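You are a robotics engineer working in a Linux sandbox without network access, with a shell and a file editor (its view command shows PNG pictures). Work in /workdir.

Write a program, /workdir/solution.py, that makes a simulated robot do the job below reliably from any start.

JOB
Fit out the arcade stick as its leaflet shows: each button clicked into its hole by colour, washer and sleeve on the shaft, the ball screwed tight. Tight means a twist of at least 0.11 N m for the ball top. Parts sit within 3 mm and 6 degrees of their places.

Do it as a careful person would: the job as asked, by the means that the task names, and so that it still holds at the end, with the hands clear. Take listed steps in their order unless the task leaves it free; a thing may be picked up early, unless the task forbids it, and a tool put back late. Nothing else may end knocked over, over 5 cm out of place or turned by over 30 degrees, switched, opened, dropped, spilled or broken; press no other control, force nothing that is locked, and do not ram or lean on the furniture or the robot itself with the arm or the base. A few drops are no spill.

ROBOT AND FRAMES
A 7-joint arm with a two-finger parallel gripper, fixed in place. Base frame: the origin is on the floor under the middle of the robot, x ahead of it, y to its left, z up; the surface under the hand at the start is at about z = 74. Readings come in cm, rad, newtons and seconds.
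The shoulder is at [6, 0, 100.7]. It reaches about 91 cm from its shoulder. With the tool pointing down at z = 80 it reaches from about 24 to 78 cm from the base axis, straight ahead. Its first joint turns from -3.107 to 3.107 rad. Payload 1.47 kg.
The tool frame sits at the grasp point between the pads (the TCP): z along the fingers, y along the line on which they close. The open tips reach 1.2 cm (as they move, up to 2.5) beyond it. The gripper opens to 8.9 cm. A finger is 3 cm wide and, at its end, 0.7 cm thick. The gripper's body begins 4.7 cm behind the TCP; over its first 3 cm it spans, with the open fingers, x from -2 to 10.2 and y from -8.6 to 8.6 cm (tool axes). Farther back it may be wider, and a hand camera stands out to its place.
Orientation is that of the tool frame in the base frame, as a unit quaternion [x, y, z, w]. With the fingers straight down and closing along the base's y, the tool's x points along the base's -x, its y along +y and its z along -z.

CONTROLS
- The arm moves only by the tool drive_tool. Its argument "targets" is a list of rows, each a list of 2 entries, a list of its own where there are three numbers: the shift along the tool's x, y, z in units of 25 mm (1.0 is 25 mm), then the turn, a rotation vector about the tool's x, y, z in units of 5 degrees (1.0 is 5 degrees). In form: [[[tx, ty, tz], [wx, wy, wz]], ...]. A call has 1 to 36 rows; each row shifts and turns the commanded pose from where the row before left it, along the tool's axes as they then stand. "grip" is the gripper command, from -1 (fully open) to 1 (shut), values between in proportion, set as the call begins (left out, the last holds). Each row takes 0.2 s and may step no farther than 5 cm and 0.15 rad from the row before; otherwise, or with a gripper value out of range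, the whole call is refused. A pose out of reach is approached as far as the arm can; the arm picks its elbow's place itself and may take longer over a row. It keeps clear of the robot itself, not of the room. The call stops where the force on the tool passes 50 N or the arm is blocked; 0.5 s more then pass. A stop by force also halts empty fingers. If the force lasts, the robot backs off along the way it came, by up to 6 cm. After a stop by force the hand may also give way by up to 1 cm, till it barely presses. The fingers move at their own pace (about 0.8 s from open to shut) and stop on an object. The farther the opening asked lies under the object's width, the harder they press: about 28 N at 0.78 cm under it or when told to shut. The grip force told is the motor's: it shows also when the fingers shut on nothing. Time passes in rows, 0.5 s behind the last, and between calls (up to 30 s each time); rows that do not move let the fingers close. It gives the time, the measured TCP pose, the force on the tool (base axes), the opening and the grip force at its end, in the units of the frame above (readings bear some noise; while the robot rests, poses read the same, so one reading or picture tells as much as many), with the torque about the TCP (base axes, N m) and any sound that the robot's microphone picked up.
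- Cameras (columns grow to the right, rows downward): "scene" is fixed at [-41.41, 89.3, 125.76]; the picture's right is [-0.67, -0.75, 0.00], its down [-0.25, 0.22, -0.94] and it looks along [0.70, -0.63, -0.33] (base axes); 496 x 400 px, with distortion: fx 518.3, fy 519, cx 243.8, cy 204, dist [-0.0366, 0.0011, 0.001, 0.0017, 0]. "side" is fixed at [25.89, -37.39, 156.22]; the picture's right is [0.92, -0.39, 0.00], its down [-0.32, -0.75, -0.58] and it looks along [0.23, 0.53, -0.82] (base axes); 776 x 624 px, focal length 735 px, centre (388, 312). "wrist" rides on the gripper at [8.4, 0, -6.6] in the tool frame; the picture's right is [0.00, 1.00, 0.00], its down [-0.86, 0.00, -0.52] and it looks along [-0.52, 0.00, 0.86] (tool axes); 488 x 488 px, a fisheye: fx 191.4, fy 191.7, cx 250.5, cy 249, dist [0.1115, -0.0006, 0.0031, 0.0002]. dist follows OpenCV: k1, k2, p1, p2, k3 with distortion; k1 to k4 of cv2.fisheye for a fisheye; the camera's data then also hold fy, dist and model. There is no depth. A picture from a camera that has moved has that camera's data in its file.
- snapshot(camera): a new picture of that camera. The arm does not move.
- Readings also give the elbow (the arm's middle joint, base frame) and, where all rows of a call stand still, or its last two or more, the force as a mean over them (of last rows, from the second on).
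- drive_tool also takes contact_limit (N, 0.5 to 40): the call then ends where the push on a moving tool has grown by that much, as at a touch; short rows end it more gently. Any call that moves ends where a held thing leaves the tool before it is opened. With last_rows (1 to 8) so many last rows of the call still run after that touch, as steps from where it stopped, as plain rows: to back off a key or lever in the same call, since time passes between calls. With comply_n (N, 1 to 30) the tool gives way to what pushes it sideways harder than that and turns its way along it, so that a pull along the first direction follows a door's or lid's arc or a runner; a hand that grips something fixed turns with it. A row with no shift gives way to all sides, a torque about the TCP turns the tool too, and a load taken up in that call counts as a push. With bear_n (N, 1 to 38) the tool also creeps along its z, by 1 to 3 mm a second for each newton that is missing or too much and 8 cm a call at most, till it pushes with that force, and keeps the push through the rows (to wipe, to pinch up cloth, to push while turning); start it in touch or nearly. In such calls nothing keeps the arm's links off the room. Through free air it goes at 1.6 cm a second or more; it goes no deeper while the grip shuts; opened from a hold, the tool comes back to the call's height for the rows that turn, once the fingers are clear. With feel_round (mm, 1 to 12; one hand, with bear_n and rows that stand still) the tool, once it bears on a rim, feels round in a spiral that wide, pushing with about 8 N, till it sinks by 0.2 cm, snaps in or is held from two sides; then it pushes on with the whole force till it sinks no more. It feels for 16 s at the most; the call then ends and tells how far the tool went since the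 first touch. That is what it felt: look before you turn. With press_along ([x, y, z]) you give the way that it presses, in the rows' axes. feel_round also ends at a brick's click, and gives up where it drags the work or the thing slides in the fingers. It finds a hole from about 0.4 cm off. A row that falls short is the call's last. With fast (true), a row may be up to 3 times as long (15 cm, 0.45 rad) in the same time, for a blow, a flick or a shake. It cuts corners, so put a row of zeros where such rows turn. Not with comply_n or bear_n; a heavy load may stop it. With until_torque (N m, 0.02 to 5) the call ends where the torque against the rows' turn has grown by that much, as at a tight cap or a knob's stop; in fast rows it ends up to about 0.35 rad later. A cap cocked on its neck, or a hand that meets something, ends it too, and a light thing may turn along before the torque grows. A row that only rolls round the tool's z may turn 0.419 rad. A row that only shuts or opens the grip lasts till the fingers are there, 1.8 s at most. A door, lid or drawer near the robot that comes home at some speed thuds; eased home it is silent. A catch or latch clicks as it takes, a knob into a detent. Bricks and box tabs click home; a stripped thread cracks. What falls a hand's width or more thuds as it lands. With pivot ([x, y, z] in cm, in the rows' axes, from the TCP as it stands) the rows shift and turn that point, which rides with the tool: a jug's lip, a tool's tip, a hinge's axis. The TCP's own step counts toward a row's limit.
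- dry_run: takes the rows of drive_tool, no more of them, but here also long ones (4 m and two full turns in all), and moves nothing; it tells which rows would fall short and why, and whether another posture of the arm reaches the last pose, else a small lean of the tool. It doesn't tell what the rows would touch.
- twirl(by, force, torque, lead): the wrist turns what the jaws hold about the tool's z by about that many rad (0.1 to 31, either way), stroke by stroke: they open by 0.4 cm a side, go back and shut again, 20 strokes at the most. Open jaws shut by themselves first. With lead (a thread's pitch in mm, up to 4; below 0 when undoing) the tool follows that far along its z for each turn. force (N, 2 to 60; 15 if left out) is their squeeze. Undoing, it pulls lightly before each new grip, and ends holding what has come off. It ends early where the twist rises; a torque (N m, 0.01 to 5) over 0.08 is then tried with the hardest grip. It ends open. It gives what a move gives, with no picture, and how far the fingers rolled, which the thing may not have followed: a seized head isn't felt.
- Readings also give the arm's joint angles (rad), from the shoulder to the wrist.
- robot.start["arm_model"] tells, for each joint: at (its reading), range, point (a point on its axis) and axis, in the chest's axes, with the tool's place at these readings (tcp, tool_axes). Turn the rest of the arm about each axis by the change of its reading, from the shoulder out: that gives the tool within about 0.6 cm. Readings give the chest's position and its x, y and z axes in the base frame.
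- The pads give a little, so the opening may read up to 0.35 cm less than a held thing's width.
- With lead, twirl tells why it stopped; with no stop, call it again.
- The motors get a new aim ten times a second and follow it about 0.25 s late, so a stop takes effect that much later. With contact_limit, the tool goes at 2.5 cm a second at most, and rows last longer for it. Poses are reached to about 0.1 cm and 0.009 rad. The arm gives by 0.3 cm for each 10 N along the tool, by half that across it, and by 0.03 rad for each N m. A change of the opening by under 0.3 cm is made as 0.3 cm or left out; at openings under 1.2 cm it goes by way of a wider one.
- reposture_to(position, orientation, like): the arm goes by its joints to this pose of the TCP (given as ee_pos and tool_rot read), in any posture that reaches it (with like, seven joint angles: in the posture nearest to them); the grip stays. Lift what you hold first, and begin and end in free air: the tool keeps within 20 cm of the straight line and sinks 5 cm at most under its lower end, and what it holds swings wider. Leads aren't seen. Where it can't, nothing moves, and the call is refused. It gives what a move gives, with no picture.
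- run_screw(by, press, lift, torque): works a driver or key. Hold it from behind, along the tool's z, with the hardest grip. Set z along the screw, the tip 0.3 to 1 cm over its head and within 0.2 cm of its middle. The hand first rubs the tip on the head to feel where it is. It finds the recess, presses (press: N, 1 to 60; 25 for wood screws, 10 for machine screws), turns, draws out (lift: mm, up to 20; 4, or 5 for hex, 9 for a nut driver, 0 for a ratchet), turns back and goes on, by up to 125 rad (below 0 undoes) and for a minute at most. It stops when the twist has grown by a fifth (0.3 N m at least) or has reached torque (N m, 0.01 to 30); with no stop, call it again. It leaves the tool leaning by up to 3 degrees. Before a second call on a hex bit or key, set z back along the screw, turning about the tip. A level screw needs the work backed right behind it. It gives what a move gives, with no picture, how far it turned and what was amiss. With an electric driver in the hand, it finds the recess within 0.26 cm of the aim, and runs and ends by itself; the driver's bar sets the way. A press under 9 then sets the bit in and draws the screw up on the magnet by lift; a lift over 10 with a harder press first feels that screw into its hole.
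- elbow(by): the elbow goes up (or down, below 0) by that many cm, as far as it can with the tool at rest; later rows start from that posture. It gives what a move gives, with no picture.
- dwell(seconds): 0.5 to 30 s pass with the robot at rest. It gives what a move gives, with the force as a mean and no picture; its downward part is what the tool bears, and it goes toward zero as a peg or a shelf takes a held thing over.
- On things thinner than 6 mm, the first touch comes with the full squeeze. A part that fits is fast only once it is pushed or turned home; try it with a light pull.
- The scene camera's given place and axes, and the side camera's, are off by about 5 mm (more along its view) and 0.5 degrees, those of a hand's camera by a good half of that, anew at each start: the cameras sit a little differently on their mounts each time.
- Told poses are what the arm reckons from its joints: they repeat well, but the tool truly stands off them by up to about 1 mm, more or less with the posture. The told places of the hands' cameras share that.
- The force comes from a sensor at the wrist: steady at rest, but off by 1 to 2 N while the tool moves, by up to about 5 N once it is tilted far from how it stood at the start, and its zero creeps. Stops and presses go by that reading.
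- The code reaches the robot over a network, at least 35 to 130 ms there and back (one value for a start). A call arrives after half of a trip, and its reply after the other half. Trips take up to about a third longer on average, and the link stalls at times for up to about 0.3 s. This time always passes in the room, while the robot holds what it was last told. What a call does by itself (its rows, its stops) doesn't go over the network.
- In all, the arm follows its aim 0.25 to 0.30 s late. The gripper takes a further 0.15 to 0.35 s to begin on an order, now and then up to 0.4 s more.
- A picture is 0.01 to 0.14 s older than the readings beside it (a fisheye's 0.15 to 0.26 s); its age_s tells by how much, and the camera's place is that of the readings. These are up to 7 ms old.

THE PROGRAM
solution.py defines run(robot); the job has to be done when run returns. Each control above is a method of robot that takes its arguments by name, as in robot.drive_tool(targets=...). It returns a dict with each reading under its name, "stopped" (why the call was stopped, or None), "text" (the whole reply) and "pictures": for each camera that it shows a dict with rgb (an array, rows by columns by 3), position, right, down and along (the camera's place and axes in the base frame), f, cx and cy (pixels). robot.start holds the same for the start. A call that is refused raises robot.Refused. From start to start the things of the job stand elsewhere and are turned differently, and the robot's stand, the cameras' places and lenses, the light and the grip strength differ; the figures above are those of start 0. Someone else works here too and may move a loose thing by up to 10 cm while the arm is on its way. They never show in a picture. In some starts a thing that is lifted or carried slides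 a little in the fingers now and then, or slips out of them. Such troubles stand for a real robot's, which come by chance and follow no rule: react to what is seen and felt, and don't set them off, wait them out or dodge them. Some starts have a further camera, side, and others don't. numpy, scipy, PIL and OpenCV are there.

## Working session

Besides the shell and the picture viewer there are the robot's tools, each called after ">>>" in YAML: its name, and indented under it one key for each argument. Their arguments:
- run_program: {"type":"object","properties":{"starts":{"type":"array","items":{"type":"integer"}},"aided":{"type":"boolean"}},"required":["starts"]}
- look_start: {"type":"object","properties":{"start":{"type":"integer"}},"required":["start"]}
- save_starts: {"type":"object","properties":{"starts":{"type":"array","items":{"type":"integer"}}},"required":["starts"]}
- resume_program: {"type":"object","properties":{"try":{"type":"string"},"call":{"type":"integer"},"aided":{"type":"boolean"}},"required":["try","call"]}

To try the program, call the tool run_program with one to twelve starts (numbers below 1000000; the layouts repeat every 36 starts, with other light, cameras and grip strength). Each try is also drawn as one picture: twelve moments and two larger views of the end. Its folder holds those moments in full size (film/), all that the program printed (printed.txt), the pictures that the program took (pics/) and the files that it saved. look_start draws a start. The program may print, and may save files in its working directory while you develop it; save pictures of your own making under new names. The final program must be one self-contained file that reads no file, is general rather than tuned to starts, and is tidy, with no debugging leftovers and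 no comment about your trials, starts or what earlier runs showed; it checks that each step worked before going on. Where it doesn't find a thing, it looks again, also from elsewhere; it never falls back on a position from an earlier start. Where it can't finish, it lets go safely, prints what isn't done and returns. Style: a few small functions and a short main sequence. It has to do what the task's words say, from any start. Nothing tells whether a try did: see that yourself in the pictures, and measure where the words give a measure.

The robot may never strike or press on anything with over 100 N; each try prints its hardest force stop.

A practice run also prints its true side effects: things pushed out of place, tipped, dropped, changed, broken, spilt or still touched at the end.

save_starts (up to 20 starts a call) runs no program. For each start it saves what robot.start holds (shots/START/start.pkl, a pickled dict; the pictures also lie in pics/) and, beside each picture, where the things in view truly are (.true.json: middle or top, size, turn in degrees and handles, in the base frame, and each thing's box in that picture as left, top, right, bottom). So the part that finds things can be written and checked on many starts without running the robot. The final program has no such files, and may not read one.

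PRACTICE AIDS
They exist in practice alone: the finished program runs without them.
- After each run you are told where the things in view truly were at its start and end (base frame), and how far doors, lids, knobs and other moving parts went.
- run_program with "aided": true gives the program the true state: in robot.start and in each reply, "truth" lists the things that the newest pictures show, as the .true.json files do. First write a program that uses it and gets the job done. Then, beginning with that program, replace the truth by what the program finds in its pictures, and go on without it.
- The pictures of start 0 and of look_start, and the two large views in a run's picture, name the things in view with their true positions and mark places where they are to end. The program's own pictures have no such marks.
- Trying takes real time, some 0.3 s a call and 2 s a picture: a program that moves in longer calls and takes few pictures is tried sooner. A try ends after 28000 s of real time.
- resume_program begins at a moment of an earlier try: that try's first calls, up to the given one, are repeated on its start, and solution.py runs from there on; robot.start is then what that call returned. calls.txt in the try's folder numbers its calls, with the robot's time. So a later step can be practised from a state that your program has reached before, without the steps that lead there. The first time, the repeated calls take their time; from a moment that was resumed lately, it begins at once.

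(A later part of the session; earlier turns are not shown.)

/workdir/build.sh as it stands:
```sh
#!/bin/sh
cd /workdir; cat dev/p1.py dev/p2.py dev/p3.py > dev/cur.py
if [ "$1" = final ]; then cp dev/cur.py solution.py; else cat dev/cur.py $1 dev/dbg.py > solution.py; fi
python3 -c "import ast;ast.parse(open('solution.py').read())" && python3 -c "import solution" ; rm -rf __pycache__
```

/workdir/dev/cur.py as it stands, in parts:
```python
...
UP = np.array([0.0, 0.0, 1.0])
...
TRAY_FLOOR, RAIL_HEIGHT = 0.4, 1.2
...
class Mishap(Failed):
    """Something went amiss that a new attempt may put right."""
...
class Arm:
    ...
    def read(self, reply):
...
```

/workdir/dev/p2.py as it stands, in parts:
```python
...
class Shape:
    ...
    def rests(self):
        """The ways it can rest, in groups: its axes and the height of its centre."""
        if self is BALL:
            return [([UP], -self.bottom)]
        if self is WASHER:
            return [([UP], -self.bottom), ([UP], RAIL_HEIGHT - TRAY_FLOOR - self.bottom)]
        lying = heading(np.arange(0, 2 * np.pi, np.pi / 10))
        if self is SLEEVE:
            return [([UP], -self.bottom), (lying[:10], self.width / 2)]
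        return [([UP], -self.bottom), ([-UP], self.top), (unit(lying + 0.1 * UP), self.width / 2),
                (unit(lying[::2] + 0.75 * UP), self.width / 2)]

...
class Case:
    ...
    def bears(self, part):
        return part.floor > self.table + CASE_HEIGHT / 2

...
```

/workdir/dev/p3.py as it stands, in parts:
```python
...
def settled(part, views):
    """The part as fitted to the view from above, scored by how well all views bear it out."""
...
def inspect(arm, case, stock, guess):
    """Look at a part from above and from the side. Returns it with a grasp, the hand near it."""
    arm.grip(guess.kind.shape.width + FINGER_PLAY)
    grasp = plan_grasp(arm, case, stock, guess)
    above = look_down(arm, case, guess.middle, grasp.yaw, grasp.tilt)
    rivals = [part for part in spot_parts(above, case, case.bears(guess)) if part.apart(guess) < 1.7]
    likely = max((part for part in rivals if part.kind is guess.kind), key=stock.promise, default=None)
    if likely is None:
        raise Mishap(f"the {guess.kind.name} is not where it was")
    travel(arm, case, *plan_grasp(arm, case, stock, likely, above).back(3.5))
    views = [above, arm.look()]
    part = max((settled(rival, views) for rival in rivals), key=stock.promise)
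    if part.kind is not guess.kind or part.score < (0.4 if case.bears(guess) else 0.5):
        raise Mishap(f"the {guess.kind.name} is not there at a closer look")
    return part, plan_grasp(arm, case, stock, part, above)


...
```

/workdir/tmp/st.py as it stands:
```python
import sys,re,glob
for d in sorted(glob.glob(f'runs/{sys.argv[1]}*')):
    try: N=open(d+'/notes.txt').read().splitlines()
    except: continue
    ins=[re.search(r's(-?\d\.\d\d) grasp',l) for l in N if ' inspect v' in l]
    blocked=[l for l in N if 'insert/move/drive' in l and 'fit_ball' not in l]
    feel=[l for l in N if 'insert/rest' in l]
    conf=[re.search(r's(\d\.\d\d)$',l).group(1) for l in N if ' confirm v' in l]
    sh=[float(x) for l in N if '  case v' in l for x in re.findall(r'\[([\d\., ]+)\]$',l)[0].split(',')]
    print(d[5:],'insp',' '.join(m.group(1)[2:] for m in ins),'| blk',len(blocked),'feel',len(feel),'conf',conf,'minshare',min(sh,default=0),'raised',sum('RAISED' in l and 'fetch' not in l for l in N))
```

```bash
cd /workdir && grep -v "case v\|fetch RAI" runs/027_start18/notes.txt | cut -c1-170 | head -40; echo; grep -v "case v\|fetch RAI" runs/022_start18/notes.txt | cut -c1-170 | head -12; echo; grep -v "case v\|fetch RAI" runs/027_start9/notes.txt | grep -m12 "ball" | cut -c1-170
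```

```text
   31.7 #22     calibrate/touch_panel/move/drive [27.38, 58.89, 82.24] open 0.0 F [-0.4, -0.5, 0.9] None stopped in row 13: the force on the tool changed by as much as wa
   32.8 #23 calibrate v5  [33.99  58.427 79.77  -0.879] [ 0.2935 -0.0308 -0.3704  0.0004 -0.001   0.0026]
   56.1 #42 survey v11  668
   69.9 #43 inspect RAISED the dust washer is out of reach open 4.64 [51.11, 30.36, 90.95]
   87.0 #62 survey v17  819
  110.8 #70 settled v19 dust washer[15.79, 75.05, 75.46][-0.02, -0.02, 1.0]s0.76
  110.8 #70 settled v19 dust washer[15.77, 75.07, 75.25][0.0, -0.0, 1.0]s0.88
  110.8 #70 inspect v19 dust washer[15.79, 75.05, 75.46][-0.02, -0.02, 1.0]s0.76 grasp rel-0.60 t0.24
  118.7 #75 pick RAISED the dust washer was missed open 4.67 [15.78, 75.07, 77.66]
  139.3 #95 survey v25  520
  158.0 #99 inspect RAISED the dust washer is out of reach open 4.67 [16.99, 69.48, 87.4]
  176.7 #118 survey v32  671
  190.1 #119 inspect RAISED the dust washer is out of reach open 4.64 [51.13, 30.37, 91.01]
  207.7 #138 survey v38  737
  223.8 #142 inspect RAISED the dust washer is out of reach open 4.74 [17.05, 69.46, 87.33]
  244.3 #161 survey v45  555
  257.8 #162 inspect RAISED the dust washer is out of reach open 4.67 [55.78, 34.14, 90.89]
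  274.6 #181 survey v51  648
  300.2 #189 settled v53 dust washer[14.91, 75.66, 75.47][-0.03, 0.01, 1.0]s0.72
  300.2 #189 settled v53 dust washer[14.88, 75.65, 75.25][0.0, 0.0, 1.0]s0.81
  300.2 #189 settled v53 shaft sleeve[16.24, 75.4, 75.07][0.62, 0.78, 0.0]s0.52
  300.2 #189 inspect RAISED the dust washer is not there at a closer look open 4.67 [13.53, 74.42, 80.54]
  321.4 #209 survey v59  753
  349.1 #217 settled v61 dust washer[14.91, 75.66, 75.54][-0.02, -0.02, 1.0]s0.67
  349.1 #217 settled v61 dust washer[14.89, 75.69, 75.25][0.0, -0.0, 1.0]s0.78
  349.1 #217 settled v61 shaft sleeve[16.18, 75.4, 75.07][0.66, 0.75, -0.0]s0.52
  349.1 #217 inspect RAISED the dust washer is not there at a closer look open 4.67 [13.47, 74.45, 80.74]
  367.8 #237 survey v67  516
  380.7 #238 inspect RAISED the dust washer is out of reach open 4.74 [55.73, 34.11, 90.93]

   31.4 #22     calibrate/touch_panel/move/drive [27.44, 58.94, 82.25] open 0.0 F [0.0, -0.9, 0.7] None stopped in row 13: the force on the tool changed by as much as was
   32.5 #23 calibrate v5  [33.992 58.429 79.78  -0.879] [ 3.189e-01 -1.930e-02 -3.830e-01  3.000e-04 -2.000e-04  3.500e-03]
   55.7 #42 survey v11  685
   82.2 #50 settled v13 dust washer[15.76, 75.05, 75.56][-0.05, -0.0, 1.0]s0.69
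   82.2 #50 settled v13 dust washer[15.76, 75.06, 75.26][0.0, 0.0, 1.0]s0.81
   82.2 #50 inspect v13 dust washer[15.76, 75.06, 75.26][0.0, 0.0, 1.0]s0.81 grasp rel-0.75 t0.36
   89.1 #56 seen_in_hand v14 dust washer[-0.72, 0.08, 2.07][0.35, -0.0, -0.94]s0.78
   91.8 #58 pick v14  dust washer[-0.7, 0.08, 2.15][0.35, 0.0, -0.94]s0.81 3.78
   91.8 #58 fetch v14 
   91.8 #58 placing_pose v14 grasp rel-0.75 t0.3567590013905786
   95.2 #61     insert/look_down/move/drive [18.68, 67.32, 87.42] open 4.29 F [0.5, -0.3, 0.0] thud None 
   96.5 #62 DROPPED (0, 'dust washer') [15.42, 73.45, 87.39]

  215.7 #151 settled v33 ball top[36.91, -12.2, 75.75][-0.0, 0.0, 1.0]s0.70
  215.7 #151 inspect RAISED the ball top is not there at a closer look open 4.46 [36.94, -12.17, 80.89]
  261.6 #179 settled v41 ball top[43.8, -18.58, 75.75][-0.0, -0.0, 1.0]s0.70
  261.6 #179 inspect RAISED the ball top is not there at a closer look open 4.39 [43.82, -18.55, 80.84]
  306.4 #207 settled v49 ball top[37.53, 36.95, 75.75][-0.0, 0.0, 1.0]s0.91
  306.4 #207 inspect v49 ball top[37.53, 36.95, 75.75][-0.0, 0.0, 1.0]s0.91 grasp rel-1.80 t0
  313.5 #213 seen_in_hand v50 ball top[-0.04, -0.04, 1.54][0.0, -0.0, -1.0]s0.68
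  316.0 #215 pick v50  ball top[-0.03, -0.04, 1.63][0.0, 0.0, -1.0]s0.91 3.43
  321.2 #219 DROPPED (1, 'ball top') [44.09, 25.16, 87.61]
  329.0 #222 insert RAISED the ball top was lost open 2.48 [51.56, 11.94, 87.62]
  371.2 #249 settled v59 ball top[36.93, -12.17, 75.75][0.0, 0.0, 1.0]s0.67
  371.2 #249 inspect RAISED the ball top is not there at a closer look open 4.46 [36.98, -12.11, 80.99]
```

```bash
cd /workdir && python3 - <<'EOF'
p=open('dev/p2.py').read()
p=p.replace("return [([UP], -self.bottom), ([UP], RAIL_HEIGHT - TRAY_FLOOR - self.bottom)]","return [([UP], RAIL_HEIGHT - TRAY_FLOOR - self.bottom)]")
open('dev/p2.py','w').write(p)
p=open('dev/p3.py').read()
old='''    part = max((settled(rival, views) for rival in rivals), key=stock.promise)
    if part.kind is not guess.kind or part.score < (0.4 if case.bears(guess) else 0.5):
        raise Mishap(f"the {guess.kind.name} is not there at a closer look")
'''
new='''    rivals = [settled(rival, views) for rival in rivals]
    least = max([0.4 if case.bears(guess) else 0.5] + [part.score for part in rivals if part.kind is not guess.kind])
    part = max((part for part in rivals if part.score > least), key=stock.promise, default=None)
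    if part is None:
        raise Mishap(f"the {guess.kind.name} is not there at a closer look")
'''
assert old in p
p=p.replace(old,new)
open('dev/p3.py','w').write(p)
EOF
./build.sh; grep -n "on_mat" dev/p2.py
```

```text
178:                    parts.append(part if on_panel or not on_mat(view, case, part) else lowered(view, part))
182:def on_mat(view, case, part):
```

>>> run_program:
  starts: [27,28,29,30,31,32,33,34,35,36,37,38]

```text
start 27: the program ran to its end; ended at 764 s after 432 calls; force stops 0; side effects: none; picture: runs/028_start27/film.png
truly, at the start (base frame, cm): arcade stick case middle [55.9, 28.3, 78.7], turned -98.0 degrees; dust washer middle [54.2, 52.0, 75.3], turned -90.0 degrees; shaft sleeve middle [63.1, 54.5, 75.6], turned -28.0 degrees; red arcade button middle [56.3, -4.2, 75.8], turned -92.0 degrees; yellow arcade button middle [43.8, 3.1, 75.8], turned -92.0 degrees; green arcade button middle [49.9, -4.0, 75.8], turned -92.0 degrees; blue arcade button middle [63.0, 2.4, 75.8], turned -92.0 degrees; blue arcade button middle [43.5, -3.7, 75.8], turned -92.0 degrees; green arcade button middle [56.6, 2.6, 75.8], turned -92.0 degrees; red arcade button middle [50.2, 2.8, 75.8], turned -92.0 degrees; yellow arcade button middle [62.7, -4.4, 75.8], turned -92.0 degrees; small white button middle [41.4, 52.0, 75.8], turned -90.0 degrees; ball top middle [47.6, 52.0, 76.0], turned -90.0 degrees; button tray middle [53.2, -0.7, 74.5], turned -92.0 degrees
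truly, at the end (base frame, cm): arcade stick case middle [55.9, 28.3, 78.7], turned -98.0 degrees; dust washer middle [56.9, 37.5, 79.9], turned -100.0 degrees; shaft sleeve middle [56.9, 37.5, 81.2], turned -32.0 degrees; red arcade button middle [53.3, 21.8, 79.3], turned -62.0 degrees; yellow arcade button middle [57.9, 25.0, 79.3], turned -80.0 degrees; green arcade button middle [53.9, 25.6, 79.3], turned -55.0 degrees; blue arcade button middle [56.1, 17.6, 79.3], turned -75.0 degrees; blue arcade button middle [53.1, 29.6, 79.3], turned -54.0 degrees; green arcade button middle [57.3, 21.2, 79.3], turned -71.0 degrees; red arcade button middle [57.0, 29.0, 79.3], turned -65.0 degrees; yellow arcade button middle [52.2, 18.2, 79.3], turned -67.0 degrees; small white button middle [63.3, 29.0, 79.3], turned -122.0 degrees; ball top middle [56.9, 37.5, 84.1], turned 140.0 degrees; lever tray middle [51.0, 52.0, 74.6], turned -90.0 degrees; leaflet middle [86.3, 24.0, 87.3], turned -89.0 degrees; duster middle [75.5, 55.8, 76.1], its own corners [[72.3, 52.1, 74.1], [79.0, 46.9, 74.1], [70.4, 50.6, 74.1], [82.3, 59.4, 74.1]], 18% lying open
The arcade stick is fitted out.

start 28: the program ran to its end; ended at 1224 s after 769 calls; force stops 0; side effects: none; picture: runs/028_start28/film.png
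truly, at the start (base frame, cm): arcade stick case middle [37.5, 57.4, 78.7], turned -46.0 degrees; dust washer middle [19.2, 71.6, 75.3], turned -45.0 degrees; shaft sleeve middle [25.7, 74.7, 75.6], turned 121.0 degrees; red arcade button middle [56.9, 33.4, 75.8], turned -51.0 degrees; yellow arcade button middle [42.7, 30.6, 75.8], turned -51.0 degrees; green arcade button middle [51.9, 29.3, 75.8], turned -51.0 degrees; blue arcade button middle [57.6, 42.7, 75.8], turned -51.0 degrees; blue arcade button middle [46.9, 25.3, 75.8], turned -51.0 degrees; green arcade button middle [52.6, 38.7, 75.8], turned -51.0 degrees; red arcade button middle [47.6, 34.6, 75.8], turned -51.0 degrees; yellow arcade button middle [61.8, 37.4, 75.8], turned -51.0 degrees; small white button middle [10.2, 62.5, 75.8], turned -45.0 degrees; ball top middle [14.6, 66.9, 76.0], turned -45.0 degrees; button tray middle [52.2, 34.0, 74.5], turned -51.0 degrees
truly, at the end (base frame, cm): arcade stick case middle [37.5, 57.4, 78.7], turned -46.0 degrees; dust washer middle [19.2, 71.6, 75.3], turned -45.0 degrees; shaft sleeve middle [25.7, 74.7, 75.6], turned 121.0 degrees; red arcade button middle [37.6, 58.7, 79.3], turned -18.0 degrees; yellow arcade button middle [43.3, 48.3, 79.3], turned -41.0 degrees; green arcade button middle [38.4, 54.1, 79.3], turned -26.0 degrees; blue arcade button middle [46.2, 51.1, 79.3], turned -36.0 degrees; blue arcade button middle [34.8, 55.9, 79.3], turned -21.0 degrees; green arcade button middle [43.9, 54.2, 79.3], turned -34.0 degrees; red arcade button middle [41.1, 51.4, 79.3], turned -37.0 degrees; yellow arcade button middle [41.3, 56.9, 79.3], turned -27.0 degrees; small white button middle [26.4, 59.1, 81.2], turned 84.0 degrees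; ball top middle [14.6, 66.9, 76.0], turned -45.0 degrees; button tray middle [52.2, 34.0, 74.5], turned -51.0 degrees; battery cell middle [74.7, 26.1, 74.9], turned -45.0 degrees; battery cell middle [77.6, 28.9, 74.9], turned -45.0 degrees
Trying again: the red button is not there at a closer look.
Trying again: the way is blocked.
Trying again: the way is blocked.
Trying again: the way is blocked.
Trying again: the way is blocked.
Trying again: the way is blocked.
Trying again: the way is blocked.
Trying again: the way is blocked.
Trying again: the way is blocked.
Stopped: the white button is out of reach. Not fitted: white button, dust washer, shaft sleeve, ball top.

start 29: the program ran to its end; ended at 773 s after 427 calls; force stops 0; side effects: none; picture: runs/028_start29/film.png
truly, at the start (base frame, cm): arcade stick case middle [30.8, 54.8, 78.7], turned -35.0 degrees; dust washer middle [12.2, 71.6, 75.3], turned -45.0 degrees; shaft sleeve middle [11.7, 76.7, 75.6], turned -25.0 degrees; red arcade button middle [51.1, 32.7, 75.8], turned -46.0 degrees; yellow arcade button middle [37.2, 28.6, 75.8], turned -46.0 degrees; green arcade button middle [46.6, 28.2, 75.8], turned -46.0 degrees; blue arcade button middle [51.0, 42.1, 75.8], turned -46.0 degrees; blue arcade button middle [42.0, 23.8, 75.8], turned -46.0 degrees; green arcade button middle [46.4, 37.6, 75.8], turned -46.0 degrees; red arcade button middle [41.8, 33.1, 75.8], turned -46.0 degrees; yellow arcade button middle [55.7, 37.2, 75.8], turned -46.0 degrees; small white button middle [3.1, 62.5, 75.8], turned -45.0 degrees; ball top middle [7.5, 66.9, 76.0], turned -45.0 degrees
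truly, at the end (base frame, cm): arcade stick case middle [27.1, 48.7, 78.7], turned -44.0 degrees; dust washer middle [20.2, 54.7, 79.9], turned -54.0 degrees; shaft sleeve middle [20.2, 54.8, 81.2], turned -14.0 degrees; red arcade button middle [27.2, 50.0, 79.3], turned -13.0 degrees; yellow arcade button middle [33.3, 39.8, 79.3], turned -34.0 degrees; green arcade button middle [33.7, 45.8, 79.3], turned -17.0 degrees; blue arcade button middle [24.5, 47.1, 79.3], turned -23.0 degrees; blue arcade button middle [36.0, 42.7, 79.3], turned -21.0 degrees; green arcade button middle [28.2, 45.5, 79.3], turned -25.0 degrees; red arcade button middle [30.9, 42.9, 79.3], turned -30.0 degrees; yellow arcade button middle [30.9, 48.4, 79.3], turned -18.0 degrees; small white button middle [30.8, 55.2, 79.3], turned -72.0 degrees; ball top middle [20.2, 54.7, 84.1], turned 67.0 degrees; lever tray middle [9.9, 69.3, 74.6], turned -45.0 degrees; leaflet middle [56.3, 65.5, 87.3], turned -40.0 degrees; button tray middle [46.5, 32.9, 74.5], turned -46.0 degrees
The arcade stick is fitted out.

start 30: the program ran to its end; ended at 773 s after 440 calls; force stops 0; side effects: none; picture: runs/028_start30/film.png
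truly, at the start (base frame, cm): arcade stick case middle [35.8, 47.8, 78.7], turned -41.0 degrees; dust washer middle [19.2, 64.5, 75.3], turned -45.0 degrees; shaft sleeve middle [27.9, 67.5, 75.6], turned 106.0 degrees; red arcade button middle [58.8, 25.4, 75.8], turned -41.0 degrees; yellow arcade button middle [45.3, 20.1, 75.8], turned -41.0 degrees; green arcade button middle [54.6, 20.5, 75.8], turned -41.0 degrees; blue arcade button middle [57.8, 34.6, 75.8], turned -41.0 degrees; blue arcade button middle [50.4, 15.6, 75.8], turned -41.0 degrees; green arcade button middle [53.6, 29.8, 75.8], turned -41.0 degrees; red arcade button middle [49.5, 24.9, 75.8], turned -41.0 degrees; yellow arcade button middle [63.0, 30.2, 75.8], turned -41.0 degrees; small white button middle [10.2, 55.4, 75.8], turned -45.0 degrees; ball top middle [14.6, 59.8, 76.0], turned -45.0 degrees; button tray middle [54.1, 25.1, 74.5], turned -41.0 degrees
truly, at the end (base frame, cm): arcade stick case middle [35.8, 47.8, 78.7], turned -41.0 degrees; dust washer middle [28.6, 53.5, 79.9], turned -65.0 degrees; shaft sleeve middle [28.7, 53.5, 81.2], turned 50.0 degrees; red arcade button middle [35.9, 49.0, 79.3], turned -9.0 degrees; yellow arcade button middle [42.3, 39.1, 79.3], turned -21.0 degrees; green arcade button middle [37.0, 44.6, 79.3], turned -5.0 degrees; blue arcade button middle [45.0, 42.1, 79.3], turned -27.0 degrees; blue arcade button middle [33.2, 46.0, 79.3], turned -7.0 degrees; green arcade button middle [42.5, 45.1, 79.3], turned -21.0 degrees; red arcade button middle [39.9, 42.1, 79.3], turned -20.0 degrees; yellow arcade button middle [39.7, 47.6, 79.3], turned -13.0 degrees; small white button middle [39.2, 54.3, 79.3], turned -72.0 degrees; ball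 top middle [28.6, 53.5, 84.1], turned -164.0 degrees; lever tray middle [17.0, 62.2, 74.6], turned -45.0 degrees; duster middle [31.7, 82.2, 76.1], its own corners [[32.0, 77.4, 74.1], [40.4, 78.4, 74.1], [31.7, 75.0, 74.1], [33.9, 89.6, 74.1]], 18% lying open; leaflet middle [66.7, 58.1, 87.3], turned -64.0 degrees
The arcade stick is fitted out.

start 31: the program ran to its end; ended at 794 s after 455 calls; force stops 0; side effects: none; picture: runs/028_start31/film.png
truly, at the start (base frame, cm): arcade stick case middle [24.1, 56.9, 78.7], turned -40.0 degrees; dust washer middle [5.1, 71.6, 75.3], turned -45.0 degrees; shaft sleeve middle [9.3, 75.8, 75.6], turned -45.0 degrees; red arcade button middle [46.2, 33.1, 75.8], turned -39.0 degrees; yellow arcade button middle [32.8, 27.5, 75.8], turned -39.0 degrees; green arcade button middle [42.1, 28.1, 75.8], turned -39.0 degrees; blue arcade button middle [44.9, 42.4, 75.8], turned -39.0 degrees; blue arcade button middle [38.1, 23.2, 75.8], turned -39.0 degrees; green arcade button middle [40.9, 37.4, 75.8], turned -39.0 degrees; red arcade button middle [36.9, 32.4, 75.8], turned -39.0 degrees; yellow arcade button middle [50.2, 38.1, 75.8], turned -39.0 degrees; small white button middle [-4.0, 62.5, 75.8], turned -45.0 degrees; ball top middle [0.4, 66.9, 76.0], turned -45.0 degrees
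truly, at the end (base frame, cm): arcade stick case middle [24.1, 56.9, 78.7], turned -40.0 degrees; dust washer middle [16.8, 62.5, 79.9], turned -55.0 degrees; shaft sleeve middle [16.8, 62.5, 81.2], turned -90.0 degrees; red arcade button middle [24.1, 58.2, 79.3], turned -7.0 degrees; yellow arcade button middle [30.8, 48.4, 79.3], turned -21.0 degrees; green arcade button middle [25.3, 53.7, 79.3], turned -9.0 degrees; blue arcade button middle [33.3, 51.4, 79.3], turned -23.0 degrees; blue arcade button middle [21.5, 55.1, 79.3], turned -4.0 degrees; green arcade button middle [30.8, 54.3, 79.3], turned -19.0 degrees; red arcade button middle [28.2, 51.3, 79.3], turned -18.0 degrees; yellow arcade button middle [27.9, 56.8, 79.3], turned -10.0 degrees; small white button middle [27.4, 63.6, 79.3], turned -77.0 degrees; ball top middle [16.8, 62.5, 84.1], turned -165.0 degrees; lever tray middle [2.8, 69.3, 74.6], turned -45.0 degrees; leaflet middle [44.8, 71.0, 87.3], turned -40.0 degrees; duster middle [17.5, 89.3, 76.1], its own corners [[17.9, 84.4, 74.1], [26.3, 85.4, 74.1], [17.6, 82.1, 74.1], [19.8, 96.6, 74.1]], 18% lying open
Trying again: the blue button is not there at a closer look.
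The arcade stick is fitted out.

start 32: the program ran to its end; ended at 808 s after 447 calls; force stops 0; side effects: none; picture: runs/028_start32/film.png
truly, at the start (base frame, cm): arcade stick case middle [30.1, 54.6, 78.7], turned -35.0 degrees; dust washer middle [12.2, 71.6, 75.3], turned -45.0 degrees; shaft sleeve middle [13.4, 78.8, 75.6], turned 76.0 degrees; red arcade button middle [51.9, 32.3, 75.8], turned -40.0 degrees; yellow arcade button middle [38.4, 26.9, 75.8], turned -40.0 degrees; green arcade button middle [47.8, 27.4, 75.8], turned -40.0 degrees; blue arcade button middle [50.9, 41.5, 75.8], turned -40.0 degrees; blue arcade button middle [43.6, 22.5, 75.8], turned -40.0 degrees; green arcade button middle [46.7, 36.7, 75.8], turned -40.0 degrees; red arcade button middle [42.6, 31.8, 75.8], turned -40.0 degrees; yellow arcade button middle [56.1, 37.1, 75.8], turned -40.0 degrees; small white button middle [3.1, 62.5, 75.8], turned -45.0 degrees; ball top middle [7.5, 66.9, 76.0], turned -45.0 degrees
truly, at the end (base frame, cm): arcade stick case middle [30.1, 54.5, 78.7], turned -35.0 degrees; dust washer middle [22.3, 59.4, 79.9], turned -41.0 degrees; shaft sleeve middle [22.2, 59.3, 81.2], turned 67.0 degrees; red arcade button middle [30.0, 55.8, 79.3], turned -8.0 degrees; yellow arcade button middle [37.5, 46.6, 79.3], turned -21.0 degrees; green arcade button middle [31.6, 51.5, 79.3], turned -9.0 degrees; blue arcade button middle [39.8, 49.9, 79.3], turned -29.0 degrees; blue arcade button middle [27.7, 52.5, 79.3], turned -5.0 degrees; green arcade button middle [37.0, 52.6, 79.3], turned -25.0 degrees; red arcade button middle [34.7, 49.3, 79.3], turned -25.0 degrees; yellow arcade button middle [33.9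, 54.7, 79.3], turned -14.0 degrees; small white button middle [32.7, 61.4, 79.3], turned -69.0 degrees; ball top middle [22.3, 59.4, 84.1], turned -44.0 degrees; lever tray middle [9.9, 69.3, 74.6], turned -45.0 degrees; leaflet middle [55.2, 70.5, 87.3], turned -50.0 degrees; duster middle [24.6, 89.3, 76.1], its own corners [[25.0, 84.4, 74.1], [33.3, 85.4, 74.1], [24.6, 82.1, 74.1], [26.8, 96.6, 74.1]], 18% lying open
The arcade stick is fitted out.

start 33: the program ran to its end; ended at 797 s after 450 calls; force stops 0; side effects: none; picture: runs/028_start33/film.png
truly, at the start (base frame, cm): arcade stick case middle [27.4, 60.6, 78.7], turned -49.0 degrees; dust washer middle [8.6, 75.1, 75.3], turned -45.0 degrees; shaft sleeve middle [15.3, 80.8, 75.6], turned -109.0 degrees; red arcade button middle [46.3, 36.9, 75.8], turned -51.0 degrees; yellow arcade button middle [32.0, 34.2, 75.8], turned -51.0 degrees; green arcade button middle [41.3, 32.9, 75.8], turned -51.0 degrees; blue arcade button middle [47.0, 46.2, 75.8], turned -51.0 degrees; blue arcade button middle [36.3, 28.9, 75.8], turned -51.0 degrees; green arcade button middle [42.0, 42.2, 75.8], turned -51.0 degrees; red arcade button middle [37.0, 38.2, 75.8], turned -51.0 degrees; yellow arcade button middle [51.3, 40.9, 75.8], turned -51.0 degrees; small white button middle [-0.4, 66.0, 75.8], turned -45.0 degrees; ball top middle [4.0, 70.4, 76.0], turned -45.0 degrees; button tray middle [41.6, 37.5, 74.5], turned -51.0 degrees; lever tray middle [6.4, 72.8, 74.6], turned -45.0 degrees
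truly, at the end (base frame, cm): arcade stick case middle [27.3, 60.6, 78.7], turned -49.0 degrees; dust washer middle [21.0, 67.3, 79.9], turned -56.0 degrees; shaft sleeve middle [21.1, 67.3, 81.2], turned -72.0 degrees; red arcade button middle [27.6, 61.8, 79.3], turned -23.0 degrees; yellow arcade button middle [32.6, 51.1, 79.3], turned -41.0 degrees; green arcade button middle [28.1, 57.3, 79.3], turned -25.0 degrees; blue arcade button middle [35.6, 53.7, 79.3], turned -42.0 degrees; blue arcade button middle [24.6, 59.2, 79.3], turned -21.0 degrees; green arcade button middle [33.6, 57.0, 79.3], turned -40.0 degrees; red arcade button middle [30.6, 54.4, 79.3], turned -38.0 degrees; yellow arcade button middle [31.1, 59.9, 79.3], turned -24.0 degrees; small white button middle [31.6, 66.6, 79.3], turned -123.0 degrees; ball top middle [21.1, 67.3, 84.1], turned 111.0 degrees; lever tray middle [6.4, 72.8, 74.6], turned -45.0 degrees; duster middle [21.1, 92.8, 76.1], its own corners [[21.4, 88.0, 74.1], [29.8, 89.0, 74.1], [21.1, 85.6, 74.1], [23.3, 100.2, 74.1]], 18% lying open; leaflet middle [51.9, 75.8, 87.3], turned -42.0 degrees
Trying again: the red button is not there at a closer look.
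The arcade stick is fitted out.

start 34: the program ran to its end; ended at 881 s after 488 calls; force stops 0; side effects: none; picture: runs/028_start34/film.png
truly, at the start (base frame, cm): arcade stick case middle [29.0, 56.4, 78.7], turned -43.0 degrees; dust washer middle [12.2, 71.6, 75.3], turned -45.0 degrees; shaft sleeve middle [15.9, 79.0, 75.6], turned 26.0 degrees; red arcade button middle [53.6, 32.3, 75.8], turned -38.0 degrees; yellow arcade button middle [40.3, 26.4, 75.8], turned -38.0 degrees; green arcade button middle [49.6, 27.3, 75.8], turned -38.0 degrees; blue arcade button middle [52.1, 41.6, 75.8], turned -38.0 degrees; blue arcade button middle [45.7, 22.2, 75.8], turned -38.0 degrees; green arcade button middle [48.2, 36.5, 75.8], turned -38.0 degrees; red arcade button middle [44.3, 31.5, 75.8], turned -38.0 degrees; yellow arcade button middle [57.5, 37.4, 75.8], turned -38.0 degrees; small white button middle [3.1, 62.5, 75.8], turned -45.0 degrees; ball top middle [7.5, 66.9, 76.0], turned -45.0 degrees
truly, at the end (base frame, cm): arcade stick case middle [29.0, 56.4, 78.7], turned -43.0 degrees; dust washer middle [22.1, 62.4, 79.9], turned -54.0 degrees; shaft sleeve middle [22.0, 62.4, 81.2], turned 34.0 degrees; red arcade button middle [32.8, 50.5, 79.3], turned -8.0 degrees; yellow arcade button middle [35.2, 47.5, 79.3], turned -9.0 degrees; green arcade button middle [30.0, 53.1, 79.3], turned 0.0 degrees; blue arcade button middle [37.9, 50.4, 79.3], turned -21.0 degrees; blue arcade button middle [26.3, 54.7, 79.3], turned 0.0 degrees; green arcade button middle [35.6, 53.4, 79.3], turned -18.0 degrees; red arcade button middle [29.1, 57.6, 79.3], turned -9.0 degrees; yellow arcade button middle [32.8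, 56.0, 79.3], turned -8.0 degrees; small white button middle [32.6, 62.8, 79.3], turned -73.0 degrees; ball top middle [22.0, 62.4, 84.1], turned -62.0 degrees; lever tray middle [9.9, 69.3, 74.6], turned -45.0 degrees; duster middle [24.6, 89.3, 76.1], its own corners [[25.0, 84.4, 74.1], [33.3, 85.4, 74.1], [24.6, 82.1, 74.1], [26.8, 96.6, 74.1]], 18% lying open; leaflet middle [59.8, 65.7, 87.3], turned -54.0 degrees
Trying again: the red button is not there at a closer look.
Trying again: the white button is out of reach.
The arcade stick is fitted out.

start 35: the program ran to its end; ended at 764 s after 432 calls; force stops 0; side effects: none; picture: runs/028_start35/film.png
truly, at the start (base frame, cm): arcade stick case middle [24.1, 57.0, 78.7], turned -46.0 degrees; dust washer middle [5.1, 71.6, 75.3], turned -45.0 degrees; shaft sleeve middle [14.4, 74.7, 75.6], turned -90.0 degrees; red arcade button middle [44.4, 32.5, 75.8], turned -42.0 degrees; yellow arcade button middle [30.8, 27.5, 75.8], turned -42.0 degrees; green arcade button middle [40.1, 27.7, 75.8], turned -42.0 degrees; blue arcade button middle [43.5, 41.8, 75.8], turned -42.0 degrees; blue arcade button middle [35.9, 23.0, 75.8], turned -42.0 degrees; green arcade button middle [39.3, 37.0, 75.8], turned -42.0 degrees; red arcade button middle [35.0, 32.3, 75.8], turned -42.0 degrees; yellow arcade button middle [48.6, 37.3, 75.8], turned -42.0 degrees; small white button middle [-4.0, 62.5, 75.8], turned -45.0 degrees; ball top middle [0.4, 66.9, 76.0], turned -45.0 degrees; button tray middle [39.7, 32.4, 74.5], turned -42.0 degrees; battery cell middle [60.6, 26.1, 74.9], turned -45.0 degrees; battery cell middle [63.4, 28.9, 74.9], turned -45.0 degrees
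truly, at the end (base frame, cm): arcade stick case middle [24.1, 57.0, 78.7], turned -46.0 degrees; dust washer middle [17.4, 63.2, 79.9], turned -55.0 degrees; shaft sleeve middle [17.4, 63.3, 81.2], turned -100.0 degrees; red arcade button middle [24.3, 58.2, 79.3], turned -12.0 degrees; yellow arcade button middle [29.9, 47.8, 79.3], turned -28.0 degrees; green arcade button middle [25.0, 53.7, 79.3], turned -13.0 degrees; blue arcade button middle [32.8, 50.6, 79.3], turned -25.0 degrees; blue arcade button middle [21.4, 55.5, 79.3], turned -5.0 degrees; green arcade button middle [30.5, 53.7, 79.3], turned -21.0 degrees; red arcade button middle [27.7, 51.0, 79.3], turned -20.0 degrees; yellow arcade button middle [27.9, 56.5, 79.3], turned -6.0 degrees; small white button middle [28.0, 63.3, 79.3], turned -75.0 degrees; ball top middle [17.4, 63.3, 84.1], turned 179.0 degrees; lever tray middle [2.8, 69.3, 74.6], turned -45.0 degrees; leaflet middle [48.8, 67.5, 87.3], turned -37.0 degrees; duster middle [17.5, 89.3, 76.1], its own corners [[17.9, 84.4, 74.1], [26.3, 85.4, 74.1], [17.6, 82.1, 74.1], [19.8, 96.6, 74.1]], 18% lying open
The arcade stick is fitted out.

start 36: the program ran to its end; ended at 809 s after 449 calls; force stops 0; side effects: none; picture: runs/028_start36/film.png
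truly, at the start (base frame, cm): arcade stick case middle [51.1, 18.4, 78.7], turned -97.0 degrees; dust washer middle [49.2, 42.0, 75.3], turned -90.0 degrees; shaft sleeve middle [57.6, 42.3, 75.6], turned -102.0 degrees; red arcade button middle [50.5, -14.0, 75.8], turned -83.0 degrees; yellow arcade button middle [37.0, -8.8, 75.8], turned -83.0 degrees; green arcade button middle [44.2, -14.8, 75.8], turned -83.0 degrees; blue arcade button middle [56.1, -6.5, 75.8], turned -83.0 degrees; blue arcade button middle [37.8, -15.5, 75.8], turned -83.0 degrees; green arcade button middle [49.7, -7.3, 75.8], turned -83.0 degrees; red arcade button middle [43.4, -8.0, 75.8], turned -83.0 degrees; yellow arcade button middle [56.9, -13.3, 75.8], turned -83.0 degrees; small white button middle [36.4, 42.0, 75.8], turned -90.0 degrees; ball top middle [42.6, 42.0, 76.0], turned -90.0 degrees; battery cell middle [56.3, -29.4, 74.9], turned -90.0 degrees; battery cell middle [60.3, -29.4, 74.9], turned -90.0 degrees; button tray middle [46.9, -11.0, 74.5], turned -83.0 degrees
truly, at the end (base frame, cm): arcade stick case middle [51.0, 18.4, 78.7], turned -97.0 degrees; dust washer middle [51.7, 27.6, 79.9], turned -101.0 degrees; shaft sleeve middle [51.7, 27.6, 81.2], turned -171.0 degrees; red arcade button middle [48.7, 11.8, 79.3], turned -52.0 degrees; yellow arcade button middle [53.1, 15.1, 79.3], turned -47.0 degrees; green arcade button middle [49.1, 15.6, 79.3], turned -43.0 degrees; blue arcade button middle [51.6, 7.6, 79.3], turned -66.0 degrees; blue arcade button middle [48.2, 19.5, 79.3], turned -32.0 degrees; green arcade button middle [52.6, 11.4, 79.3], turned -59.0 degrees; red arcade button middle [52.1, 19.1, 79.3], turned -44.0 degrees; yellow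 arcade button middle [47.6, 8.1, 79.3], turned -53.0 degrees; small white button middle [58.4, 19.3, 79.3], turned -121.0 degrees; ball top middle [51.7, 27.6, 84.1], turned -110.0 degrees; lever tray middle [46.0, 42.0, 74.6], turned -90.0 degrees; leaflet middle [74.7, 10.7, 87.3], turned -89.0 degrees; duster middle [70.5, 45.7, 76.1], its own corners [[67.4, 42.1, 74.1], [74.0, 36.8, 74.1], [65.4, 40.6, 74.1], [77.3, 49.4, 74.1]], 18% lying open
The arcade stick is fitted out.

start 37: the program ran to its end; ended at 810 s after 455 calls; force stops 0; side effects: none; picture: runs/028_start37/film.png
truly, at the start (base frame, cm): arcade stick case middle [48.5, 8.8, 78.7], turned 93.0 degrees; dust washer middle [49.2, 32.0, 75.3], turned -90.0 degrees; shaft sleeve middle [57.3, 34.3, 75.6], turned 96.0 degrees; red arcade button middle [49.9, -23.8, 75.8], turned -92.0 degrees; yellow arcade button middle [37.3, -16.6, 75.8], turned -92.0 degrees; green arcade button middle [43.5, -23.6, 75.8], turned -92.0 degrees; blue arcade button middle [56.5, -17.1, 75.8], turned -92.0 degrees; blue arcade button middle [37.1, -23.4, 75.8], turned -92.0 degrees; green arcade button middle [50.1, -17.0, 75.8], turned -92.0 degrees; red arcade button middle [43.7, -16.8, 75.8], turned -92.0 degrees; yellow arcade button middle [56.3, -23.9, 75.8], turned -92.0 degrees; small white button middle [36.4, 32.0, 75.8], turned -90.0 degrees; ball top middle [42.6, 32.0, 76.0], turned -90.0 degrees; button tray middle [46.8, -20.3, 74.5], turned -92.0 degrees; leaflet middle [75.0, -7.8, 87.3], turned -84.0 degrees
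truly, at the end (base frame, cm): arcade stick case middle [48.5, 8.7, 78.7], turned 93.0 degrees; dust washer middle [49.4, -0.4, 79.9], turned -127.0 degrees; shaft sleeve middle [49.4, -0.4, 81.2], turned 72.0 degrees; red arcade button middle [47.5, 7.9, 79.3], turned -51.0 degrees; yellow arcade button middle [45.9, 11.6, 79.3], turned -47.0 degrees; green arcade button middle [45.7, 15.4, 79.3], turned -36.0 degrees; blue arcade button middle [51.5, 8.1, 79.3], turned -59.0 degrees; blue arcade button middle [46.1, 19.2, 79.3], turned -31.0 degrees; green arcade button middle [49.9, 11.8, 79.3], turned -53.0 degrees; red arcade button middle [49.7, 15.6, 79.3], turned -48.0 degrees; yellow arcade button middle [50.1, 19.4, 79.3], turned -43.0 degrees; small white button middle [41.4, 6.5, 79.3], turned -124.0 degrees; ball top middle [49.4, -0.4, 84.1], turned 100.0 degrees; button tray middle [46.8, -20.3, 74.5], turned -92.0 degrees; leaflet middle [75.0, -7.8, 87.3], turned -84.0 degrees; lever tray middle [46.0, 32.0, 74.6], turned -90.0 degrees
Trying again: the yellow button is not there at a closer look.
The arcade stick is fitted out.

start 38: the program ran to its end; ended at 350 s after 234 calls; force stops 0; side effects: none; picture: runs/028_start38/film.png
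truly, at the start (base frame, cm): arcade stick case middle [48.4, 14.7, 78.7], turned -91.0 degrees; dust washer middle [49.2, 37.0, 75.3], turned -90.0 degrees; shaft sleeve middle [53.3, 38.1, 75.6], turned 95.0 degrees; red arcade button middle [49.2, -17.4, 75.8], turned -90.0 degrees; yellow arcade button middle [36.4, -10.6, 75.8], turned -90.0 degrees; green arcade button middle [42.8, -17.4, 75.8], turned -90.0 degrees; blue arcade button middle [55.6, -10.6, 75.8], turned -90.0 degrees; blue arcade button middle [36.4, -17.4, 75.8], turned -90.0 degrees; green arcade button middle [49.2, -10.6, 75.8], turned -90.0 degrees; red arcade button middle [42.8, -10.6, 75.8], turned -90.0 degrees; yellow arcade button middle [55.6, -17.4, 75.8], turned -90.0 degrees; small white button middle [36.4, 37.0, 75.8], turned -90.0 degrees; ball top middle [42.6, 37.0, 76.0], turned -90.0 degrees; lever tray middle [46.0, 37.0, 74.6], turned -90.0 degrees; duster middle [70.5, 40.7, 76.1], its own corners [[67.4, 37.1, 74.1], [74.0, 31.8, 74.1], [65.4, 35.6, 74.1], [77.3, 44.4, 74.1]], 18% lying open
truly, at the end (base frame, cm): arcade stick case middle [48.4, 14.7, 78.7], turned -91.0 degrees; dust washer middle [49.2, 37.0, 75.3], turned -90.0 degrees; shaft sleeve middle [53.3, 38.1, 75.6], turned 95.0 degrees; red arcade button middle [49.2, -17.4, 75.8], turned -90.0 degrees; yellow arcade button middle [36.4, -10.6, 75.8], turned -90.0 degrees; green arcade button middle [42.8, -17.4, 75.8], turned -90.0 degrees; blue arcade button middle [55.6, -10.6, 75.8], turned -90.0 degrees; blue arcade button middle [36.4, -17.4, 75.8], turned -90.0 degrees; green arcade button middle [49.2, -10.6, 75.8], turned -90.0 degrees; red arcade button middle [49.4, 15.5, 79.3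], turned -57.0 degrees; yellow arcade button middle [41.3, 11.9, 81.2], turned 69.0 degrees; small white button middle [36.4, 37.0, 75.8], turned -90.0 degrees; ball top middle [42.6, 37.0, 76.0], turned -90.0 degrees; lever tray middle [46.0, 37.0, 74.6], turned -90.0 degrees; button tray middle [46.0, -14.0, 74.5], turned -90.0 degrees; leaflet middle [73.7, 6.0, 87.3], turned -94.0 degrees
Stopped: the yellow button could not be turned upright. Not fitted: yellow button, green button, blue button, blue button, green button, red button, yellow button, white button, dust washer, shaft sleeve, ball top.
```

```bash
cd /workdir && python3 tmp/st.py 028; echo; grep -v "case v\|fetch RAI\|placing" runs/028_start38/notes.txt | cut -c1-150 | sed -n '3,44p'
```

```text
028_start27 insp 85 83 85 88 84 85 84 80 74 90 80 89 | blk 1 feel 2 conf ['0.93', '0.76', '0.93'] minshare 0.78 raised 0
028_start28 insp 82 82 78 84 81 80 82 76 83 84 89 88 91 84 79 87 | blk 0 feel 0 conf [] minshare 0.89 raised 10
028_start29 insp 82 75 83 83 84 83 85 86 81 86 77 91 | blk 2 feel 2 conf ['0.96', '0.83', '0.93'] minshare 0.74 raised 0
028_start30 insp 83 78 83 82 77 80 86 76 80 89 79 77 | blk 1 feel 1 conf ['0.98', '0.89', '0.88'] minshare 0.77 raised 0
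028_start31 insp 86 76 81 83 83 80 83 81 77 87 88 93 | blk 1 feel 1 conf ['0.98', '0.97', '0.95'] minshare 0.83 raised 1
028_start32 insp 85 84 82 84 84 83 84 81 83 81 86 86 | blk 2 feel 1 conf ['0.96', '0.85', '0.93'] minshare 0.81 raised 0
028_start33 insp 86 85 84 84 86 84 85 90 83 88 83 85 | blk 0 feel 0 conf ['0.96', '0.82', '0.90'] minshare 0.55 raised 1
028_start34 insp 83 80 81 81 80 82 85 81 65 85 70 82 | blk 0 feel 0 conf ['0.94', '0.83', '0.93'] minshare 0.76 raised 2
028_start35 insp 86 68 83 84 81 81 84 69 72 89 80 97 | blk 1 feel 2 conf ['0.94', '0.87', '0.97'] minshare 0.75 raised 0
028_start36 insp 87 82 84 87 86 83 85 81 85 89 85 80 | blk 1 feel 0 conf ['0.96', '0.85', '0.95'] minshare 0.56 raised 0
028_start37 insp 86 81 79 84 84 80 85 82 74 89 79 94 | blk 1 feel 1 conf ['0.96', '0.85', '0.90'] minshare 0.67 raised 1
028_start38 insp 87 52 77 50 72 47 72 | blk 0 feel 0 conf [] minshare 0.99 raised 0

   50.3 #42 survey v11  618
   75.0 #50 settled v13 red button[42.8, -10.59, 76.45][-0.0, 0.0, 1.0]s0.87
   75.0 #50 settled v13 red button[42.65, -10.5, 75.13][0.0, -0.0, -1.0]s0.53
   75.0 #50 settled v13 red button[43.22, -9.95, 76.03][0.59, 0.75, 0.3]s0.53
   75.0 #50 settled v13 red button[42.38, -11.24, 76.03][-0.53, -0.84, 0.04]s0.46
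   75.0 #50 settled v13 red button[42.45, -10.8, 76.49][-0.57, -0.4, 0.72]s0.46
   75.0 #50 settled v13 ball top[42.79, -10.6, 75.82][-0.0, -0.0, 1.0]s0.69
   75.0 #50 inspect v13 red button[42.8, -10.59, 76.45][-0.0, 0.0, 1.0]s0.87 grasp rel1.65 t0
   81.4 #56 seen_in_hand v14 red button[0.0, 0.05, 2.04][0.0, -0.0, -1.0]s0.81
   83.9 #58 pick v14  red button[0.03, 0.05, 2.1][0.0, 0.0, -1.0]s0.87 3.28
   83.9 #58 fetch v14 
   88.1 #62 seen_in_hand v15 red button[-0.01, 0.03, 1.96][0.0, 0.0, -1.0]s0.79
   95.0 #67 insert v15  [-0.01, 0.03, -0.75] F [-0.1, 0.3, -0.1]
  103.0 #72     install/fit_button/move/drive [49.37, 15.46, 83.13] open 0.0 F [-0.4, 0.1, 0.9] snap stopped in row 9: the force on the tool changed b
  119.4 #83 settled v17 yellow button[56.06, -17.78, 76.45][0.0, 0.0, 1.0]s0.39
  119.4 #83 settled v17 yellow button[55.44, -17.16, 75.13][0.0, -0.0, -1.0]s0.49
  119.4 #83 settled v17 yellow button[54.89, -17.81, 76.03][-0.85, -0.52, -0.0]s0.46
  119.4 #83 settled v17 yellow button[55.68, -16.56, 76.03][0.25, 0.93, 0.27]s0.52
  119.4 #83 settled v17 yellow button[56.31, -17.7, 76.03][0.78, -0.62, -0.11]s0.45
  119.4 #83 settled v17 yellow button[55.04, -17.44, 76.37][-0.84, -0.1, 0.54]s0.50
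  119.4 #83 inspect v17 yellow button[55.68, -16.56, 76.03][0.25, 0.93, 0.27]s0.52 grasp rel1.62 t-0.24
  133.3 #92 seen_in_hand v18 yellow button[-0.0, 0.05, 1.69][0.87, -0.0, -0.49]s0.57
  135.8 #94 pick v18  yellow button[-0.01, 0.05, 2.06][0.87, 0.0, -0.49]s0.52 3.28
  149.3 #100     fetch/set_down/move/drive [41.75, 9.93, 83.35] open 3.28 F [-0.2, 0.6, 0.0] None stopped in row 6: the force on the tool changed by a
  151.9 #102 set_down v18 yellow button[41.32, 11.75, 81.85][0.0, -0.0, 1.0]s2.00
  164.5 #112 settled v20 yellow button[41.4, 11.37, 81.85][0.0, -0.0, 1.0]s0.43
  164.5 #112 settled v20 yellow button[41.53, 11.57, 80.53][0.0, -0.0, -1.0]s0.44
  164.5 #112 settled v20 yellow button[40.1, 11.43, 80.53][-0.0, -0.0, -1.0]s0.33
  164.5 #112 settled v20 yellow button[42.07, 11.78, 81.43][0.96, 0.28, -0.01]s0.49
  164.5 #112 settled v20 yellow button[41.27, 10.58, 81.43][0.22, -0.97, 0.08]s0.77
  164.5 #112 settled v20 yellow button[40.75, 12.78, 81.43][-0.23, 0.97, 0.1]s0.44
  164.5 #112 settled v20 yellow button[41.89, 11.59, 81.14][0.83, -0.02, 0.56]s0.46
  164.5 #112 inspect v20 yellow button[41.27, 10.58, 81.43][0.22, -0.97, 0.08]s0.77 grasp rel-1.61 t-0.5
  176.5 #121 seen_in_hand v21 yellow button[-0.03, -0.01, 1.93][0.84, -0.0, -0.55]s0.93
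  178.9 #123 pick v21  yellow button[-0.03, -0.01, 2.01][0.84, 0.0, -0.55]s0.77 3.28
  187.8 #127     fetch/set_down/move/drive [40.62, 13.26, 83.17] open 3.28 F [-0.1, 0.5, 0.3] None stopped in row 8: the force on the tool changed by 
  190.4 #129 set_down v21 yellow button[41.32, 11.75, 81.85][0.0, -0.0, 1.0]s2.00
  203.2 #138 settled v23 yellow button[41.38, 11.4, 81.85][-0.0, -0.0, 1.0]s0.43
  203.2 #138 settled v23 yellow button[41.4, 11.53, 80.53][0.0, 0.0, -1.0]s0.39
  203.2 #138 settled v23 yellow button[40.67, 11.13, 81.43][-0.8, -0.6, -0.05]s0.48
  203.2 #138 settled v23 yellow button[41.93, 11.37, 81.43][0.91, -0.32, 0.27]s0.50
  203.2 #138 settled v23 yellow button[41.0, 11.06, 81.52][-0.26, -0.79, 0.56]s0.44
```

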